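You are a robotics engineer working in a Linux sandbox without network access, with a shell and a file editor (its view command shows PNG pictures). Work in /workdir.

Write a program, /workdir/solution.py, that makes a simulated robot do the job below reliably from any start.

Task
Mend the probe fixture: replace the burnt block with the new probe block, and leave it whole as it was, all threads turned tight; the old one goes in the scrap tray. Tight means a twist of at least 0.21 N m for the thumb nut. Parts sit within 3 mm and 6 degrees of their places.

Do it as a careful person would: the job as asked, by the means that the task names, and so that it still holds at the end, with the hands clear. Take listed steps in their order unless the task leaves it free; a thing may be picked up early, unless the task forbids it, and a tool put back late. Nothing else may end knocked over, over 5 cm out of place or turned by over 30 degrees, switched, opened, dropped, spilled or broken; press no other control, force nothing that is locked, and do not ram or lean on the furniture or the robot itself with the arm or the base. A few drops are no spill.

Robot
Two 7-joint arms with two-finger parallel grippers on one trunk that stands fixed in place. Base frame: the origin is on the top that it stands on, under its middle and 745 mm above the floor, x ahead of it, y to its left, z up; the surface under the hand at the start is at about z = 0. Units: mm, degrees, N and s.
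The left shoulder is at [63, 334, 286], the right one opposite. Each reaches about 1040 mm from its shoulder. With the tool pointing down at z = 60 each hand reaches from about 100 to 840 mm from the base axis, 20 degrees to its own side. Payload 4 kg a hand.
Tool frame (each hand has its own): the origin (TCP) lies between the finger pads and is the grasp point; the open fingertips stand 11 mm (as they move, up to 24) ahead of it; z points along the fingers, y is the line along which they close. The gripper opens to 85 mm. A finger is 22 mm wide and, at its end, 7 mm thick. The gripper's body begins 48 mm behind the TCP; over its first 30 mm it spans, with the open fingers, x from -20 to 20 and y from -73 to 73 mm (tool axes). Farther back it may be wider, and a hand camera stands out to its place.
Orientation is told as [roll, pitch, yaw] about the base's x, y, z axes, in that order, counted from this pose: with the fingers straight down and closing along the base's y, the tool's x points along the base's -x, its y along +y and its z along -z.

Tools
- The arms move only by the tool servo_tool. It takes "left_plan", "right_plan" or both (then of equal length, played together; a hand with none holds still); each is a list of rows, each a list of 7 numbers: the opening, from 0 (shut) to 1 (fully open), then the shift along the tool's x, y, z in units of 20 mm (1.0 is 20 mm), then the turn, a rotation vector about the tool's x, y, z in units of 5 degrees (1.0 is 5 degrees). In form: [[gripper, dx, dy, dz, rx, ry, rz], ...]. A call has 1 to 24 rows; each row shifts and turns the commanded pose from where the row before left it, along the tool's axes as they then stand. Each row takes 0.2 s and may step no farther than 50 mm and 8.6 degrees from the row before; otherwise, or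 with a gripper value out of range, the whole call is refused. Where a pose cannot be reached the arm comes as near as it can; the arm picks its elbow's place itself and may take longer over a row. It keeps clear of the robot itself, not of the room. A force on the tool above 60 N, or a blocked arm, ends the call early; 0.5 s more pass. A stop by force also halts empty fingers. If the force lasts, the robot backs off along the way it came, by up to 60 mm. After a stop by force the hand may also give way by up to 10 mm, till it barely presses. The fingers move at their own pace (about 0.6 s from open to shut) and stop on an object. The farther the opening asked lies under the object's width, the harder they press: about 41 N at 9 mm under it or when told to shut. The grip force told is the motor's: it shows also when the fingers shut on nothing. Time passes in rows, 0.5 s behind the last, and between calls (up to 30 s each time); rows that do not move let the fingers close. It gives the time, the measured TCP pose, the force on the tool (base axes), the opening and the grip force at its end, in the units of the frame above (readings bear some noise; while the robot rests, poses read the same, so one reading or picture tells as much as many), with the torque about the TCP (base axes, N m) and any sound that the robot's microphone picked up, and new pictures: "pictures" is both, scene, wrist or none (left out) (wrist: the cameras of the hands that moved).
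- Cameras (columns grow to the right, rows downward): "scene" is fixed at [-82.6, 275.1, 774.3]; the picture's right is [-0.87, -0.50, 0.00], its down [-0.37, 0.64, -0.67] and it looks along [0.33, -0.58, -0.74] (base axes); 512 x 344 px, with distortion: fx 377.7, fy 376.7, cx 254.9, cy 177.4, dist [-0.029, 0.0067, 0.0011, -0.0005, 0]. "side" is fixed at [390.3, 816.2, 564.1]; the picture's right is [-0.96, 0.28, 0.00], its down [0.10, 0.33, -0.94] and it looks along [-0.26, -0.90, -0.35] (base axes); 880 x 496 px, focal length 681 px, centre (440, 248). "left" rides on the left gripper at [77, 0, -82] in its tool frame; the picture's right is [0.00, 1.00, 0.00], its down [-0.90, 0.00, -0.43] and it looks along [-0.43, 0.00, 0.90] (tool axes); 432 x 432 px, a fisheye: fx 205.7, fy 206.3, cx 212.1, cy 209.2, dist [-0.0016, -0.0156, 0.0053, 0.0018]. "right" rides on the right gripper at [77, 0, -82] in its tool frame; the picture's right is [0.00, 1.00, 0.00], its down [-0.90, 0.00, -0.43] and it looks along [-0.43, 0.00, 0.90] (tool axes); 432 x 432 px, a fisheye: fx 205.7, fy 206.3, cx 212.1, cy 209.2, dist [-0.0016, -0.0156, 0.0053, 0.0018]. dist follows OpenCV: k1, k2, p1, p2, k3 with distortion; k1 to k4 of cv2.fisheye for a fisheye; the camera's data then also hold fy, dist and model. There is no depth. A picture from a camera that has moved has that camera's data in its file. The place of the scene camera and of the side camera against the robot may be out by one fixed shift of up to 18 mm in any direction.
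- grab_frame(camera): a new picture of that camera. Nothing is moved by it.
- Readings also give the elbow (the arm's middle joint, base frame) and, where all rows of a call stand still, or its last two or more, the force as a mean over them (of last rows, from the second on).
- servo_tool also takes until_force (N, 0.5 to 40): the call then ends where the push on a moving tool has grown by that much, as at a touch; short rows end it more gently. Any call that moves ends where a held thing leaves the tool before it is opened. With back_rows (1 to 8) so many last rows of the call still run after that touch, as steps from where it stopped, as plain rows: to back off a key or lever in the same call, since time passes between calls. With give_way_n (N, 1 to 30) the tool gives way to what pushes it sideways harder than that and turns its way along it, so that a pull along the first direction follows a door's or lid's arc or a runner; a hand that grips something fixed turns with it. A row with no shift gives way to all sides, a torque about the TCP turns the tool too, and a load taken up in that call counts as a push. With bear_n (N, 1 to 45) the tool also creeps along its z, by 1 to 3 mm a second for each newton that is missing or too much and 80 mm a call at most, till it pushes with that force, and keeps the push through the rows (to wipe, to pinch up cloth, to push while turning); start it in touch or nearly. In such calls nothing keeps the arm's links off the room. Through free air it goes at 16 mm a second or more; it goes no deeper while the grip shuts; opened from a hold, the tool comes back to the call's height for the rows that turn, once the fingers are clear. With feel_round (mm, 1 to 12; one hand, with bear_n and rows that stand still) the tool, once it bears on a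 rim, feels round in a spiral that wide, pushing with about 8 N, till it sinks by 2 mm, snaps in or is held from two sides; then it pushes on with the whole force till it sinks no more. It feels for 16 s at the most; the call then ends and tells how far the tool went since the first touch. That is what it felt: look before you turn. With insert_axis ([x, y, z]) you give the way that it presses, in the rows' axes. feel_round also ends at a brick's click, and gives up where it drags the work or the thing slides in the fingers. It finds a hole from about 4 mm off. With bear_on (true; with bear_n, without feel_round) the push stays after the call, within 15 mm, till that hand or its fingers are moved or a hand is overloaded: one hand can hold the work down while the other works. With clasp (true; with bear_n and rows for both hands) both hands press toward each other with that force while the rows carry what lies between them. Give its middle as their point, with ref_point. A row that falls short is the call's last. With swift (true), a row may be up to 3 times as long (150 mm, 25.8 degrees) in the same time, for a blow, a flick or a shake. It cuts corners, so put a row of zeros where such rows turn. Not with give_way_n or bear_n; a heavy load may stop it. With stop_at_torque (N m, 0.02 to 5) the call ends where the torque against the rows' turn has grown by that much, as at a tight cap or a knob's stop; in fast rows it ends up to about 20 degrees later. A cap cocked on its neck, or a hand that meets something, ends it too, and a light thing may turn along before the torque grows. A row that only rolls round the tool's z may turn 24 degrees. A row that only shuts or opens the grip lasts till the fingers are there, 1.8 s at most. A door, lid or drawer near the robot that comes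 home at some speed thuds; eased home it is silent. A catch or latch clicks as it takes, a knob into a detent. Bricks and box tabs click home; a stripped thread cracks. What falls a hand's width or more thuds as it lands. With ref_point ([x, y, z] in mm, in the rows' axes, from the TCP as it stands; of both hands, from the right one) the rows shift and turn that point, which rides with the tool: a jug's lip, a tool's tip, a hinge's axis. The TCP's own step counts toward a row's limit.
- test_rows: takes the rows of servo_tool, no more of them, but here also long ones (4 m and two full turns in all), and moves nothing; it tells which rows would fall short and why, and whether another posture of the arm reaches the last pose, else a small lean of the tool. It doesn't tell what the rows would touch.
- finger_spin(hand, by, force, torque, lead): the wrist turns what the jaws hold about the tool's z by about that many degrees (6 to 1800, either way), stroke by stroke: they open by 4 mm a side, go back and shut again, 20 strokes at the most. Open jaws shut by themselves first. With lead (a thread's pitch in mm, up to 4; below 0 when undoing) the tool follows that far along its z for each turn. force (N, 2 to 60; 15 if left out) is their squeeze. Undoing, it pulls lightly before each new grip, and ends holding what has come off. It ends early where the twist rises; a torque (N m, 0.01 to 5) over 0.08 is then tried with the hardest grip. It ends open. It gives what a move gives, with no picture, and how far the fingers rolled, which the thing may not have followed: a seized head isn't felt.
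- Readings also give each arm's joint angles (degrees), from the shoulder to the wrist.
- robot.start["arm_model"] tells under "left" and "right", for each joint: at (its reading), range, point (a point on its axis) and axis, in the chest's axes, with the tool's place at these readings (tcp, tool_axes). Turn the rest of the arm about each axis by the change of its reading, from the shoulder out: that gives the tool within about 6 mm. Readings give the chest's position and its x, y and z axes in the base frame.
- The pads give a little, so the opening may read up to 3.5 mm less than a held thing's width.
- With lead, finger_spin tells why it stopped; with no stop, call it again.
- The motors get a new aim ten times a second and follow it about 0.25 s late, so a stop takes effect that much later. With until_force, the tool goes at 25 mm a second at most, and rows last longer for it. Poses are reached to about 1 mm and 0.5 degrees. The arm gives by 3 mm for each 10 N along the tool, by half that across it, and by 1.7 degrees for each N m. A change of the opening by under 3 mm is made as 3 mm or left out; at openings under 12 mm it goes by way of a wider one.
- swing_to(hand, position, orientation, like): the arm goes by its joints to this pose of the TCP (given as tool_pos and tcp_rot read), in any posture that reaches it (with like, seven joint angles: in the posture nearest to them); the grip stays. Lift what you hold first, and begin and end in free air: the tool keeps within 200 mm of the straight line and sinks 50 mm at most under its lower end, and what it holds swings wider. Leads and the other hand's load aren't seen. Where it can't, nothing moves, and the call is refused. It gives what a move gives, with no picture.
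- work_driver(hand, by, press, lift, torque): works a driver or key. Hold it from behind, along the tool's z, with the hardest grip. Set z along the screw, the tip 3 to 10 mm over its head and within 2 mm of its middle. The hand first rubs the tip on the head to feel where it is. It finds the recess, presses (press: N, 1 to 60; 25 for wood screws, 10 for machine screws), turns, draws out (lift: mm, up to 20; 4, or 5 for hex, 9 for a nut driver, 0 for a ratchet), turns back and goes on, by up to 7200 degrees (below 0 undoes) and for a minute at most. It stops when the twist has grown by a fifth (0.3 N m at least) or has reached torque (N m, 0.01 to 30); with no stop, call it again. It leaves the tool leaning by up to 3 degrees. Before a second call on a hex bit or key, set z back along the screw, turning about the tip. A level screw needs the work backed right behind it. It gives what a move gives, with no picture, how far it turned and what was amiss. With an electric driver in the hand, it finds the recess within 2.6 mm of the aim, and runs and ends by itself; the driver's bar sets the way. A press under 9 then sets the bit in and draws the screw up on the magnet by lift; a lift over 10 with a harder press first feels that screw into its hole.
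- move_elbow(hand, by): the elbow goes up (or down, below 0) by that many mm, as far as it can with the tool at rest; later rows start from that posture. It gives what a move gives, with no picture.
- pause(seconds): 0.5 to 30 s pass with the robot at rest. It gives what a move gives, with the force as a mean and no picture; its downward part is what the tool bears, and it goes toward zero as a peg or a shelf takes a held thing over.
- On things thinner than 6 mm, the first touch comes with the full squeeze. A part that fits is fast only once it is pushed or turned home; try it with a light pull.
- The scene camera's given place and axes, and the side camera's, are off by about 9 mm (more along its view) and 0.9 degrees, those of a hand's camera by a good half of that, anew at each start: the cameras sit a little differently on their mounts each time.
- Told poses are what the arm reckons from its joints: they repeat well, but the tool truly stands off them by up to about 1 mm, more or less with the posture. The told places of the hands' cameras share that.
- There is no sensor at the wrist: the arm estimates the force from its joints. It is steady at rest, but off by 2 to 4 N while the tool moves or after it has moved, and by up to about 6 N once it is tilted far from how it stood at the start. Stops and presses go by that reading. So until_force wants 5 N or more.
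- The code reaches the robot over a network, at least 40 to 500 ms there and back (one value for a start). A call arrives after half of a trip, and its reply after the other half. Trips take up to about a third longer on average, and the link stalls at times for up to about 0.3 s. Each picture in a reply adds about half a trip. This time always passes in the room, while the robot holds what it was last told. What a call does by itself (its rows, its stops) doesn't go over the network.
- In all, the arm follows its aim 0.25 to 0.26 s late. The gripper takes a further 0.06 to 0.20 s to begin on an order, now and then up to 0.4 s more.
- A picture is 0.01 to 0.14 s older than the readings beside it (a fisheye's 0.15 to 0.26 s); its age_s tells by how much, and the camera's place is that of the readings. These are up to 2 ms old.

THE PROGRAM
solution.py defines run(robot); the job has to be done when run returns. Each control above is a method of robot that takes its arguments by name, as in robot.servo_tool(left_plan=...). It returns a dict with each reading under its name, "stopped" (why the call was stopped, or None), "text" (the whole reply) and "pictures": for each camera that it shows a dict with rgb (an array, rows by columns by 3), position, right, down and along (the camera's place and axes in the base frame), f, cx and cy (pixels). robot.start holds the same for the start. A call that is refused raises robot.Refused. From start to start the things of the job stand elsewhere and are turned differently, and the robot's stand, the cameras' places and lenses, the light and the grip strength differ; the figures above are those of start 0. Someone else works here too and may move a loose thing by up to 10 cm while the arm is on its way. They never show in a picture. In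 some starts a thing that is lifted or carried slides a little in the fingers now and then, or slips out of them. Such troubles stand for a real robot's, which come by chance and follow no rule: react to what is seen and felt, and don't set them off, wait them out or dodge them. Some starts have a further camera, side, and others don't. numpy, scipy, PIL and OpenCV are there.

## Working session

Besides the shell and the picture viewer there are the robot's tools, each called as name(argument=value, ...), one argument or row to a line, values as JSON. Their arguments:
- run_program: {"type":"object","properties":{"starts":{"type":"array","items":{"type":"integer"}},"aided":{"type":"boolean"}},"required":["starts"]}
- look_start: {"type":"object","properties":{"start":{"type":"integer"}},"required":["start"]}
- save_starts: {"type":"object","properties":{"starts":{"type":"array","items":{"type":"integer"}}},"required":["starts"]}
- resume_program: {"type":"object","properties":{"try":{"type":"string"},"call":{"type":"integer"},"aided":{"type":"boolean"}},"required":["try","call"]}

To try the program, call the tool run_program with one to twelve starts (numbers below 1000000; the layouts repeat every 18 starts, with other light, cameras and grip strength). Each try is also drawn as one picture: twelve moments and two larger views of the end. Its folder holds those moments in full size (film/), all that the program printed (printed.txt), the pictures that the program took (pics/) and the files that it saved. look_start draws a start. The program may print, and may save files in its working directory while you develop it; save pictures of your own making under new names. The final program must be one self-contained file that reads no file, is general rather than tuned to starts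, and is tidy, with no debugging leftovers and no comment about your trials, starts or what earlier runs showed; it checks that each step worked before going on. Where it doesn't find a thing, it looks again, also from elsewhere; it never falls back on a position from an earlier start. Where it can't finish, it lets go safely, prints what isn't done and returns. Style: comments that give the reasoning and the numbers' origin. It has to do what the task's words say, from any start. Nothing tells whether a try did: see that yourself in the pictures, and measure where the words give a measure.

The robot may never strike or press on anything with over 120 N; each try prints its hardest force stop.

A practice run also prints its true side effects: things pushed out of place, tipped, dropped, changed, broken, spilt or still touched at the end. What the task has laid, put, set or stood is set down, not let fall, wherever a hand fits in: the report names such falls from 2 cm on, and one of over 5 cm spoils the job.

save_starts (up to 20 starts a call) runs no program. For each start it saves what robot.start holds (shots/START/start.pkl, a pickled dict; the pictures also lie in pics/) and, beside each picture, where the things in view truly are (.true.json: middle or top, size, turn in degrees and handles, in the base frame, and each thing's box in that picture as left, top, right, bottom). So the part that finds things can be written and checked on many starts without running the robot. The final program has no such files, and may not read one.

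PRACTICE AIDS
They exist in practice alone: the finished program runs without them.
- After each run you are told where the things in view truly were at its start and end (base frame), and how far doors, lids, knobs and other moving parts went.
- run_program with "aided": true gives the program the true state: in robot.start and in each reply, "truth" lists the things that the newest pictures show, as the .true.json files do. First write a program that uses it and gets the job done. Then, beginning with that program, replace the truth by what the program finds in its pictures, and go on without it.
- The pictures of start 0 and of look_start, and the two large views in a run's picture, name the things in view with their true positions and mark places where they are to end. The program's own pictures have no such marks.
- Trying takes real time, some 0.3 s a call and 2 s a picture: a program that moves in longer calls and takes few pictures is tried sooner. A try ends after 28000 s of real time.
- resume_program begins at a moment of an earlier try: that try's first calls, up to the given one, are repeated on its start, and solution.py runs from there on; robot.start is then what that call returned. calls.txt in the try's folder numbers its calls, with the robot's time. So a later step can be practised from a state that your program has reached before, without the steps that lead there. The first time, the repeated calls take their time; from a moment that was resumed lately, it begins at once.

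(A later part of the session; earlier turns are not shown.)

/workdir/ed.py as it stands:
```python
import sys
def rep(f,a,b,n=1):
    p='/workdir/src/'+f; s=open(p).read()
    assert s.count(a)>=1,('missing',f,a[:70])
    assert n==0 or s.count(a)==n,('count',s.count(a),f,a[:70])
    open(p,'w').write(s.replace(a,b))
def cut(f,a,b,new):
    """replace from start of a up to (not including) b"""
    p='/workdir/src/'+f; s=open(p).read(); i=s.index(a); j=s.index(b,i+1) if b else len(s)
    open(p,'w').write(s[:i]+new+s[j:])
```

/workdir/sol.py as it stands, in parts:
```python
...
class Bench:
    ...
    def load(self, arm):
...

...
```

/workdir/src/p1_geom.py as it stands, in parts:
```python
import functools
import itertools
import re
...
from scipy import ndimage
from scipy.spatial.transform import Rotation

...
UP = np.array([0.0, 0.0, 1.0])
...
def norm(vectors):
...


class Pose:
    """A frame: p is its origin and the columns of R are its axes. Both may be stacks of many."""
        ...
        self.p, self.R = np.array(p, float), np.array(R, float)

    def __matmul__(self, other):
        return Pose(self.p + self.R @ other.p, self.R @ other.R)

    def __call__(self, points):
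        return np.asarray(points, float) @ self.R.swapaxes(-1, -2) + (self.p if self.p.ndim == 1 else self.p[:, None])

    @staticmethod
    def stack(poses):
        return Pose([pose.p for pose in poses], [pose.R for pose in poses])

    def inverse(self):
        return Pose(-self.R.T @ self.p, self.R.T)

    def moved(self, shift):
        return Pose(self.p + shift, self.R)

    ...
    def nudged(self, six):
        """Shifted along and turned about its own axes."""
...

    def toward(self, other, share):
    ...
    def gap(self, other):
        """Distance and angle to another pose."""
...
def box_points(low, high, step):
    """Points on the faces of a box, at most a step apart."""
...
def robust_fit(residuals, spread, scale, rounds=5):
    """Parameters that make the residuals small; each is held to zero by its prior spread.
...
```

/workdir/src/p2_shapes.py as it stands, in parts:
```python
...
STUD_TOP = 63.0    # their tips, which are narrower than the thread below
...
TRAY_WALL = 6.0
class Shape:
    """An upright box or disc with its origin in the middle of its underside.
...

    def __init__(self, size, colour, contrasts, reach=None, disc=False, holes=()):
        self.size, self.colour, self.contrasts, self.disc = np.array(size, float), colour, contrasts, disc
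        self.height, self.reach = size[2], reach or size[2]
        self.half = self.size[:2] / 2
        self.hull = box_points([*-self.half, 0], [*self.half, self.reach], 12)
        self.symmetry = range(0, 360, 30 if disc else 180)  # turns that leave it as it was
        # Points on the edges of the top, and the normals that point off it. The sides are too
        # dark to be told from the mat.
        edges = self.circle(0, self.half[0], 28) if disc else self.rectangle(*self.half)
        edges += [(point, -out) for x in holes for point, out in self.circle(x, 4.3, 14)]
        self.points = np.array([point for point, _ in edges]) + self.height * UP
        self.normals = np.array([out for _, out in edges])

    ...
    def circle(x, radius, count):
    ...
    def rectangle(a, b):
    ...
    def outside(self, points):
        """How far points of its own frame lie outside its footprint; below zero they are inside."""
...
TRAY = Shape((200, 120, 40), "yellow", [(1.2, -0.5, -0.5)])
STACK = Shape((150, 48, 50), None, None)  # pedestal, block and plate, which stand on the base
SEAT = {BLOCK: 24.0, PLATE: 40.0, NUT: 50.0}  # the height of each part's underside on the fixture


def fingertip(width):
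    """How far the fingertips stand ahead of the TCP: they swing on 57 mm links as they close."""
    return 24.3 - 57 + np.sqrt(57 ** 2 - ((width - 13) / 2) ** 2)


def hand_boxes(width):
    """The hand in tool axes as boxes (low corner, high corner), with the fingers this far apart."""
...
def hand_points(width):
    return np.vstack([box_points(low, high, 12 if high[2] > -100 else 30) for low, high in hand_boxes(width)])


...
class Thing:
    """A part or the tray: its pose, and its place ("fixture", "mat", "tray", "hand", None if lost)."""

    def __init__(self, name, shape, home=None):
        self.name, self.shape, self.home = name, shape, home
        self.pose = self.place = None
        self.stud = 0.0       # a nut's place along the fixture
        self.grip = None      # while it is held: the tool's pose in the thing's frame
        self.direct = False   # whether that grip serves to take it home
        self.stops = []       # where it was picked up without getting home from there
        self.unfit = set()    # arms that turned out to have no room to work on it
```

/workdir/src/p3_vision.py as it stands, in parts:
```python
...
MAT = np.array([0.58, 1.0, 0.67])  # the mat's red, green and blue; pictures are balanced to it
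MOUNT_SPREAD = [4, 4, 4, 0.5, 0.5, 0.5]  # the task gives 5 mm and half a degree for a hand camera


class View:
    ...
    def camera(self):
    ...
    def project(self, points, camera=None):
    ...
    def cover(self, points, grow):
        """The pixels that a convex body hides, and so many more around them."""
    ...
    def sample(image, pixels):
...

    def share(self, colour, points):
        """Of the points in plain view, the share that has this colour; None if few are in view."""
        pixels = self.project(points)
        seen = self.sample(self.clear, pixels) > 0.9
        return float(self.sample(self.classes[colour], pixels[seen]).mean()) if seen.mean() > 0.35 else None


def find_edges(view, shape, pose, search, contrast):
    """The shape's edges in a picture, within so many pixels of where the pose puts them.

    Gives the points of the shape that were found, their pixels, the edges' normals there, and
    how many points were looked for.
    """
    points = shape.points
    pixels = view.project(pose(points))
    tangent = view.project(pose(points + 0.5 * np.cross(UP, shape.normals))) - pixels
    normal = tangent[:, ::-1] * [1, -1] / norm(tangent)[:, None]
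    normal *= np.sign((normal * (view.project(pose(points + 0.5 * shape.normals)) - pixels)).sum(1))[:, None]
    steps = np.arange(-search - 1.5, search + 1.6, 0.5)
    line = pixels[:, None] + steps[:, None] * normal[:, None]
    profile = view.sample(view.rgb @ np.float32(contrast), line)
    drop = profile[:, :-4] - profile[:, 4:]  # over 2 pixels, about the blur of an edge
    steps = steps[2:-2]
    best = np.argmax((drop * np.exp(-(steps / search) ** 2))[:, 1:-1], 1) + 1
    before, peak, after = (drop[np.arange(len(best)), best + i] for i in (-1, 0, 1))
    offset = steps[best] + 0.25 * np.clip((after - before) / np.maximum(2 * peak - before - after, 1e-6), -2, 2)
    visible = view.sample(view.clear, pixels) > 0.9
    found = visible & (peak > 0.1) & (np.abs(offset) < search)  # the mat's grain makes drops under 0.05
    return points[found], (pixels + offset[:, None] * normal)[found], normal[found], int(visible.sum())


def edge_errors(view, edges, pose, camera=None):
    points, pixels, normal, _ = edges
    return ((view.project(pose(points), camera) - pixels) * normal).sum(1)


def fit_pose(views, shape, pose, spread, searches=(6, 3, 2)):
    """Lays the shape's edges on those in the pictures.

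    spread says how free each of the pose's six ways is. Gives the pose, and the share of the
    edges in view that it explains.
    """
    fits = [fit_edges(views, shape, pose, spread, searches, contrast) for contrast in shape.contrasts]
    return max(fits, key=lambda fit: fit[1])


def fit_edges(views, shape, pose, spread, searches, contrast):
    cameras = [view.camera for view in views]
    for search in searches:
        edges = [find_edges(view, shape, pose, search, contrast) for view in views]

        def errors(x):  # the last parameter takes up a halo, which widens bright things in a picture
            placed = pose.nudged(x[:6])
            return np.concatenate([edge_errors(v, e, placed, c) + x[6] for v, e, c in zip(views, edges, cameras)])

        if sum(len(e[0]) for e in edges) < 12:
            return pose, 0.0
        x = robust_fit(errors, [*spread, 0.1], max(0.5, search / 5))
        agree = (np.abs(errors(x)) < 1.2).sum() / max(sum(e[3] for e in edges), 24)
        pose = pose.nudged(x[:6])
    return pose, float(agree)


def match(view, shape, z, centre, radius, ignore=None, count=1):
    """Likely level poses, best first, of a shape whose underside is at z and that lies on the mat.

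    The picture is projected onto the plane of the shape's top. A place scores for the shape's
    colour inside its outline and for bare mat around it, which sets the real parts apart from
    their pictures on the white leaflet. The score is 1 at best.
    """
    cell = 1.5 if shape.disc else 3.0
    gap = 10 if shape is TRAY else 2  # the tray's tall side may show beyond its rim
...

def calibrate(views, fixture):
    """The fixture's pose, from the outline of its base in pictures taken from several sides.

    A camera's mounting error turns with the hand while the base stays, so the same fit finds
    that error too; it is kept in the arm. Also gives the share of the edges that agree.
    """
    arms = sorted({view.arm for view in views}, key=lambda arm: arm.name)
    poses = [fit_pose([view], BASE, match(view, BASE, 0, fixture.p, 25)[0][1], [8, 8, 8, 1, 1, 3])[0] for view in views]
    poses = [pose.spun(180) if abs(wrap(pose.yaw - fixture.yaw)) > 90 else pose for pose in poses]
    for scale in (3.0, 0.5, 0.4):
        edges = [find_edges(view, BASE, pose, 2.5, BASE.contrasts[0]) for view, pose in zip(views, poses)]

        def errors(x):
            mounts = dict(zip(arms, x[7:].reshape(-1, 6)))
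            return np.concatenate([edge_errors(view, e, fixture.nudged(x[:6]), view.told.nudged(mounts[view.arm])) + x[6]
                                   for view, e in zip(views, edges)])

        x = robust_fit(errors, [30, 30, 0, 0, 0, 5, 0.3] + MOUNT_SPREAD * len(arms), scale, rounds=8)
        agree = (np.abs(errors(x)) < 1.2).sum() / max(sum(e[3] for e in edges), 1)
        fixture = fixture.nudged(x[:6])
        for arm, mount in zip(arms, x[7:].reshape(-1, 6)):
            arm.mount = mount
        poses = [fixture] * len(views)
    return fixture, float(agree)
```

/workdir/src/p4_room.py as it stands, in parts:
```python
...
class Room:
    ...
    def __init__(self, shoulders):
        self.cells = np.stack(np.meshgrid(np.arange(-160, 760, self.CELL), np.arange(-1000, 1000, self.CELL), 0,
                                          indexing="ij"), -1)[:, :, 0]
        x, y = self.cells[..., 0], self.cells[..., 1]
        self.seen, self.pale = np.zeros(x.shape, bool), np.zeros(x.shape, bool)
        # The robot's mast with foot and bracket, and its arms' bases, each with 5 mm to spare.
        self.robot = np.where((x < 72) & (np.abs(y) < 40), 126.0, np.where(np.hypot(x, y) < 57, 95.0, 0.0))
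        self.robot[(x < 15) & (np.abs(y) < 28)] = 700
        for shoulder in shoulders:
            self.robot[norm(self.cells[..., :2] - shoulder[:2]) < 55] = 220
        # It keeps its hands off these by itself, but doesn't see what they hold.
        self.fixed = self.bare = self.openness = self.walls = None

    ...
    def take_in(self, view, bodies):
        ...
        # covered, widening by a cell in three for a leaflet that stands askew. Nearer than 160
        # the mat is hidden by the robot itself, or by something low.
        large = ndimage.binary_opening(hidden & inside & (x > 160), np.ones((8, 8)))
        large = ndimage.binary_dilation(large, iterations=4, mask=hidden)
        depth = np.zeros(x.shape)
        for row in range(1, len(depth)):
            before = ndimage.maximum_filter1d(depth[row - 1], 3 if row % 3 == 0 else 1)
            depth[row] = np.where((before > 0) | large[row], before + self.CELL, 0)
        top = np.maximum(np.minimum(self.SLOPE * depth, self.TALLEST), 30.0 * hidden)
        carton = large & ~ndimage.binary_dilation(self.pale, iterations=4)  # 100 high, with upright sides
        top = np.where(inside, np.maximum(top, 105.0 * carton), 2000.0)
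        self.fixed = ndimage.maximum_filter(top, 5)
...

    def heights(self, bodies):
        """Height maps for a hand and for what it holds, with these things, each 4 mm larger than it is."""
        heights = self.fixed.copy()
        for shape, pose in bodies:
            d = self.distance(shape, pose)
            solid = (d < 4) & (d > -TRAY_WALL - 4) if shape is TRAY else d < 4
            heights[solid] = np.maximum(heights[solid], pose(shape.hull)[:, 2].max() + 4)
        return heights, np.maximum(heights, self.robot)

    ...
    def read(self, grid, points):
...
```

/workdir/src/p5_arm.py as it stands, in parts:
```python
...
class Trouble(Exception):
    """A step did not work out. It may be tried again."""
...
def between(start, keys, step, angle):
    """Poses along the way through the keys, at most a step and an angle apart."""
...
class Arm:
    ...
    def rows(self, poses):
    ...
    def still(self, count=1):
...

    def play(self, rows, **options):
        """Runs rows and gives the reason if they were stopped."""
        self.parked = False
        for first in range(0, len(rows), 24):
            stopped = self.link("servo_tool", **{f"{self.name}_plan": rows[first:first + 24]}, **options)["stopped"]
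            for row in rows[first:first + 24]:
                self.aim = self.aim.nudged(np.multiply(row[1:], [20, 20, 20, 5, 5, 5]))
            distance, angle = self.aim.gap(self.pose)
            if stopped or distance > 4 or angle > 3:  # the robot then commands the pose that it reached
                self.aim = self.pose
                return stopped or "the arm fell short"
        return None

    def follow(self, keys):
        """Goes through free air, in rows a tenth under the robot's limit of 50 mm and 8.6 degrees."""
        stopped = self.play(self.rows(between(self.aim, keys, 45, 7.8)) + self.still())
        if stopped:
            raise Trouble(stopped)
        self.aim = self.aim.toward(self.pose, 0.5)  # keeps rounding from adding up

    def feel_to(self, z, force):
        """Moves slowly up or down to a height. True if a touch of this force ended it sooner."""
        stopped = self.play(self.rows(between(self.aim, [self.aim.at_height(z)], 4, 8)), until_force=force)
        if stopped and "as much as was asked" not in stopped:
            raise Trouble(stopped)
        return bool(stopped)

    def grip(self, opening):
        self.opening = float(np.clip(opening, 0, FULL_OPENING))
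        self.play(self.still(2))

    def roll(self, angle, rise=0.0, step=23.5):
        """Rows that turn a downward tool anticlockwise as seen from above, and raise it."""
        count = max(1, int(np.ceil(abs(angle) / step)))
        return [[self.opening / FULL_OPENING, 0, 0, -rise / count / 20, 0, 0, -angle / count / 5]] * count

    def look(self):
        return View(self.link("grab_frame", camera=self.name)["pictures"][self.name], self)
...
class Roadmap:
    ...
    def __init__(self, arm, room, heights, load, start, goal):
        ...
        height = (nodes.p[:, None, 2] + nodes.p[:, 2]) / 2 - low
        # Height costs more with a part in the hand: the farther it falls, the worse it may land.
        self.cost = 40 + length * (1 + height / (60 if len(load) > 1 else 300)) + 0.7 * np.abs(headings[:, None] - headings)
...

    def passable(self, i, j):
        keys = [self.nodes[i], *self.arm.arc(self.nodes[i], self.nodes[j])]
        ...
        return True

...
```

```bash
cd /workdir; cp -r src /tmp/src_old; cat > /tmp/e1.py <<'E'
import sys; sys.path.insert(0,'/workdir')
from ed import *
# ---------------- geometry
rep('p1_geom.py','import functools\n','''"""Mends the probe fixture.

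Both thumb nuts and the guide plate are taken off and laid on the mat, the burnt block goes into
the scrap tray, and the new block, the plate and the nuts go on in that order, the nuts turned
tight. One arm works at a time. Every part is measured from close by before it is gripped and again
in the fingers before it is put down; one that has been moved or has slipped out is looked for.
"""

import functools
''')
rep('p1_geom.py','from scipy.spatial.transform import Rotation','from scipy.sparse import csgraph\nfrom scipy.spatial.transform import Rotation')
# ---------------- shapes
rep('p2_shapes.py','def __init__(self, size, colour, contrasts, reach=None','def __init__(self, size, colour=None, contrasts=(), reach=None')
cut('p2_shapes.py','        edges = self.circle(0, self.half[0], 28)','    @staticmethod\n    def circle','''        rim = self.circle(0, self.half[0], 28) if disc else self.rectangle(*self.half)
        edges = rim + [(point, -out) for x in holes for point, out in self.circle(x, 4.3, 14)]
        self.points = np.array([point for point, _ in edges]) + self.height * UP
        self.normals = np.array([out for _, out in edges])
        # Points just inside and just outside the rim. A disc's side shows its colour too.
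        self.inner, self.outer = ((self.points + way * self.normals)[:len(rim):2] for way in (-2.5, 3))
        if disc:
            self.inner = np.vstack([self.inner - depth * UP for depth in (1.5, self.height - 1.5)])

''')
rep('p2_shapes.py','STACK = Shape((150, 48, 50), None, None)  # pedestal, block and plate, which stand on the base\n','''PEDESTAL = Shape((144, 27, 24))  # it stands on the base and bears the block
STUD = Shape((9, 9, STUD_TOP), disc=True)
''')
rep('p2_shapes.py','''

def fingertip(width):''','''

def headroom(points, bodies, margin=1.5):
    """How high the points are over those (shape, pose) bodies that they are above or next to."""
    least = np.inf
    for shape, pose in bodies:
        local = pose.inverse()(points)
        d = shape.outside(local)
        over = (d < margin) & (d > (-TRAY_WALL - margin if shape is TRAY else -np.inf))
        least = min(least, local[over, 2].min(initial=np.inf) - shape.reach)
    return least


def fingertip(width):''')
rep('p2_shapes.py','''    return np.vstack([box_points(low, high, 12 if high[2] > -100 else 30) for low, high in hand_boxes(width)])''',
'''    """Points on the hand; on the fingers they are so close that no stud passes between them."""
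    return np.vstack([box_points(low, high, 8 if high[2] > 0 else 12 if high[2] > -100 else 30)
                      for low, high in hand_boxes(width)])''')
rep('p2_shapes.py','''    """A part or the tray: its pose, and its place ("fixture", "mat", "tray", "hand", None if lost)."""
''','''    """A part or the tray, with its pose and its place.

    The place is "fixture", "tray" or "mat" for a thing that lies there as it should, "stud" for a
    nut that is on its thread but not tight, "astray" for a part that has fallen onto something or
    stands on edge, "hand" while it is held and None while it is lost.
    """
''')
# ---------------- vision
cut('p3_vision.py','    def share(self, colour, points):','def find_edges','''    def covers(self, bodies):
        """The pixels that these (shape, pose) bodies take up."""
        return functools.reduce(np.logical_or, [self.cover(pose(shape.hull), 2) for shape, pose in bodies], ~self.clear)


''')
cut('p3_vision.py','def find_edges','def edge_errors','''def find_edges(view, shape, pose, search, contrast):
    """The shape's edges in a picture, within so many pixels of where the pose puts them.

    Gives for each of the shape's edge points the pixel found, the edge's normal there, whether it
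    was found and whether it is in view.
    """
    points = shape.points
    pixels = view.project(pose(points))
    tangent = view.project(pose(points + 0.5 * np.cross(UP, shape.normals))) - pixels
    normal = tangent[:, ::-1] * [1, -1] / norm(tangent)[:, None]
    normal *= np.sign((normal * (view.project(pose(points + 0.5 * shape.normals)) - pixels)).sum(1))[:, None]
    steps = np.arange(-search - 1.5, search + 1.6, 0.5)
    line = pixels[:, None] + steps[:, None] * normal[:, None]
    profile = view.sample(view.rgb @ np.float32(contrast), line)
    drop = profile[:, :-4] - profile[:, 4:]  # over 2 pixels, about the blur of an edge
    steps = steps[2:-2]
    best = np.argmax((drop * np.exp(-(steps / search) ** 2))[:, 1:-1], 1) + 1
    before, peak, after = (drop[np.arange(len(best)), best + i] for i in (-1, 0, 1))
    offset = steps[best] + 0.25 * np.clip((after - before) / np.maximum(2 * peak - before - after, 1e-6), -2, 2)
    visible = view.sample(view.clear, pixels) > 0.9
    found = visible & (peak > 0.1) & (np.abs(offset) < search)  # the mat's grain makes drops under 0.05
    return Edges(shape, pixels + offset[:, None] * normal, normal, found, visible)


''')
cut('p3_vision.py','def edge_errors','def fit_pose','''def edge_errors(view, edges, pose, camera):
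    """How many pixels the pose puts each edge that was found outside of where it was found."""
    return ((view.project(pose(edges.shape.points), camera) - edges.pixels) * edges.normals).sum(1)[edges.found]


def agreement(edges, errors):
    """The share of the edges in view that a fit explains.

    A box's long sides agree also when it is shifted along them, so its ends count apart.
    """
    shape = edges[0].shape
    visible, good = np.array([e.visible for e in edges]), np.array([e.found for e in edges])
    good[good] = np.abs(errors) < 1.2
    ends = np.abs(shape.normals[:, 0]) > 0.5
    groups = [ends | ~ends] if shape.disc else [ends, ~ends]
    return float(min(good[:, group].sum() / max(visible[:, group].sum(), 12) for group in groups))


''')
rep('p3_vision.py','''MOUNT_SPREAD = [4, 4, 4, 0.5, 0.5, 0.5]  # the task gives 5 mm and half a degree for a hand camera
''','''MOUNT_SPREAD = [4, 4, 4, 0.5, 0.5, 0.5]  # the task gives 5 mm and half a degree for a hand camera
Edges = collections.namedtuple("Edges", "shape pixels normals found visible")
''')
rep('p1_geom.py','import functools\n','import collections\nimport functools\n')
cut('p3_vision.py','def fit_edges','def match','''def fit_edges(views, shape, pose, spread, searches, contrast):
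    cameras = [view.camera for view in views]
    # From close by a millimetre is more than a pixel, and the first search reaches as many of those.
    zoom = max(1, *(view.lens["f"] / norm(camera.p - pose.p) for view, camera in zip(views, cameras)))
    for search in [zoom * searches[0]] * (zoom > 1.2) + list(searches):
        edges = [find_edges(view, shape, pose, search, contrast) for view in views]

        def errors(x):  # the last parameter takes up a halo, which widens bright things in a picture
            placed = pose.nudged(x[:6])
            return np.concatenate([edge_errors(v, e, placed, c) + x[6] for v, e, c in zip(views, edges, cameras)])

        if sum(e.found.sum() for e in edges) < 12:
            return pose, 0.0
        x = robust_fit(errors, [*spread, 0.1], max(0.5, search / 5))
        agree = agreement(edges, errors(x))
        pose = pose.nudged(x[:6])
    return pose, agree


''')
rep('p3_vision.py','''        agree = (np.abs(errors(x)) < 1.2).sum() / max(sum(e[3] for e in edges), 1)
''','''        agree = agreement(edges, errors(x))
''')
rep('p3_vision.py','return fixture, float(agree)','return fixture, agree')
rep('p3_vision.py','''def calibrate(views, fixture):''','''def locate(views, evidence, shape, centre):
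    """The pose, at any height and lean, in which a shape best fills its colour in pictures from several sides.

    evidence holds an image for each: 1 for the colour, -1 for any other and 0 where that tells
    nothing. Random poses near the centre are scored, and the best are varied less and less. Also
    gives how well the best one is filled, 1 at most.
    """
    random, lean = np.random.default_rng(0), 90 if shape.disc else 20
    tries = [*centre[:2], 40, 0, 0, 0] + random.uniform(-1, 1, (8000, 6)) * [50, 50, 36, lean, lean, 90]
    for jitter in (8, 6, 5, 4, 3, 2, 1.5, 1, 0.7, 0.5):
        R = Rotation.from_euler("xyz", tries[:, 3:], degrees=True).as_matrix()
        poses = Pose(tries[:, :3] - R[..., 2] * shape.height / 2, R)
        inner, outer = (np.mean([view.sample(cv2.GaussianBlur(image, (0, 0), 0.5 + jitter / 2), view.project(points)).mean(1)
                                 for view, image in zip(views, evidence)], 0) for points in (poses(shape.inner), poses(shape.outer)))
        sunk = np.maximum(-poses(shape.inner * [1, 1, 0])[..., 2].min(1), 0)
        order = np.argsort(sunk / 20 - inner + (0 if shape.disc else 0.5) * outer)[:40]
        steps = jitter * np.array([1, 1, 1, 1, 1, 1] if not shape.disc else [0.5, 0.5, 0.5, 3, 3, 3])
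        tries = np.vstack([tries[order], np.repeat(tries[order], 25, 0) + steps * random.normal(size=(1000, 6))])
    return Pose(poses.p[order[0]], R[order[0]]), float(inner[order[0]])


def calibrate(views, fixture):''')
# ---------------- room
rep('p4_room.py','30.0 * hidden)','45.0 * hidden)')
rep('p4_room.py','''        """Height maps for a hand and for what it holds, with these things, each 4 mm larger than it is."""
''','''        """Height maps for a hand and for what it holds, with these things, each 4 mm larger than it is.

        The robot keeps its hands off its own body, but doesn't see what they hold.
        """
''')
rep('p4_room.py','''        # It keeps its hands off these by itself, but doesn't see what they hold.
''','')
# ---------------- arm
cut('p5_arm.py','    def play(self, rows, **options):','    def grip(self, opening):','''    def play(self, rows, **options):
        """Runs rows and gives the reason if they were stopped."""
        self.parked = False
        for first in range(0, len(rows), 24):
            stopped = self.link("servo_tool", **{f"{self.name}_plan": rows[first:first + 24]}, **options)["stopped"]
            for row in rows[first:first + 24]:
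                self.aim = self.aim.nudged(np.multiply(row[1:], [20, 20, 20, 5, 5, 5]))
            distance, angle = self.aim.gap(self.pose)
            if stopped or "bear_n" in options or distance > 12 or angle > 4:  # the robot then commands the pose that it reached
                self.aim = self.pose
                return stopped or "the arm fell short"
        return None

    def follow(self, keys):
        """Goes through free air, in rows a tenth under the robot's limit of 50 mm and 8.6 degrees.

        The commanded pose isn't told, and half a degree of error in it makes 4 mm over a long way.
        So its estimate is drawn toward the pose reached, and a miss is made up for.
        """
        for way in (keys, keys[-1:], keys[-1:]):
            stopped = self.play(self.rows(between(self.aim, way, 45, 7.8)) + self.still())
            if stopped:
                raise Trouble(stopped)
            self.aim = self.aim.toward(self.pose, 0.25)
            if self.pose.gap(keys[-1])[0] < 2:
                return
            self.aim = Pose(self.pose.p, self.aim.R)
        raise Trouble("the arm fell short")

    def feel_to(self, goal, force):
        """Moves slowly to a pose. True if a touch of this force ended it sooner."""
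        stopped = self.play(self.rows(between(self.aim, [goal], 4, 8)), until_force=force)
        if stopped and "as much as was asked" not in stopped:
            raise Trouble(stopped)
        return bool(stopped)

''')
cut('p5_arm.py','        # Height costs more with a part','    def passable','''        self.cost = 40 + length * (1 + height / 300) + 0.7 * np.abs(headings[:, None] - headings)
        if len(load) > 1:  # a part is best carried low and over bare mat, where a fall does least harm
            space = ndimage.distance_transform_edt(heights[1] == 0) * room.CELL
            risk = np.clip(1 - space / (norm(load[1][:, :2]).max() + 20), 0, 1)
            under = [room.read(risk, share * nodes.p[:, None] + (1 - share) * nodes.p) for share in (0.1, 0.3, 0.5, 0.7, 0.9)]
            self.cost += length * (height / 75 + 3 * np.mean(under, 0))
        length[:columns, :columns] = 0
        self.cost[length > 300] = np.inf
        self.to_goal = csgraph.dijkstra(self.cost, indices=1)
        self.clear = {(0, i) for i in range(2, columns, 2)}  # straight up is clear from wherever the hand is

''')
E
python /tmp/e1.py && ./build.sh && python -c "import sol"
```

```text
(no output)
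```

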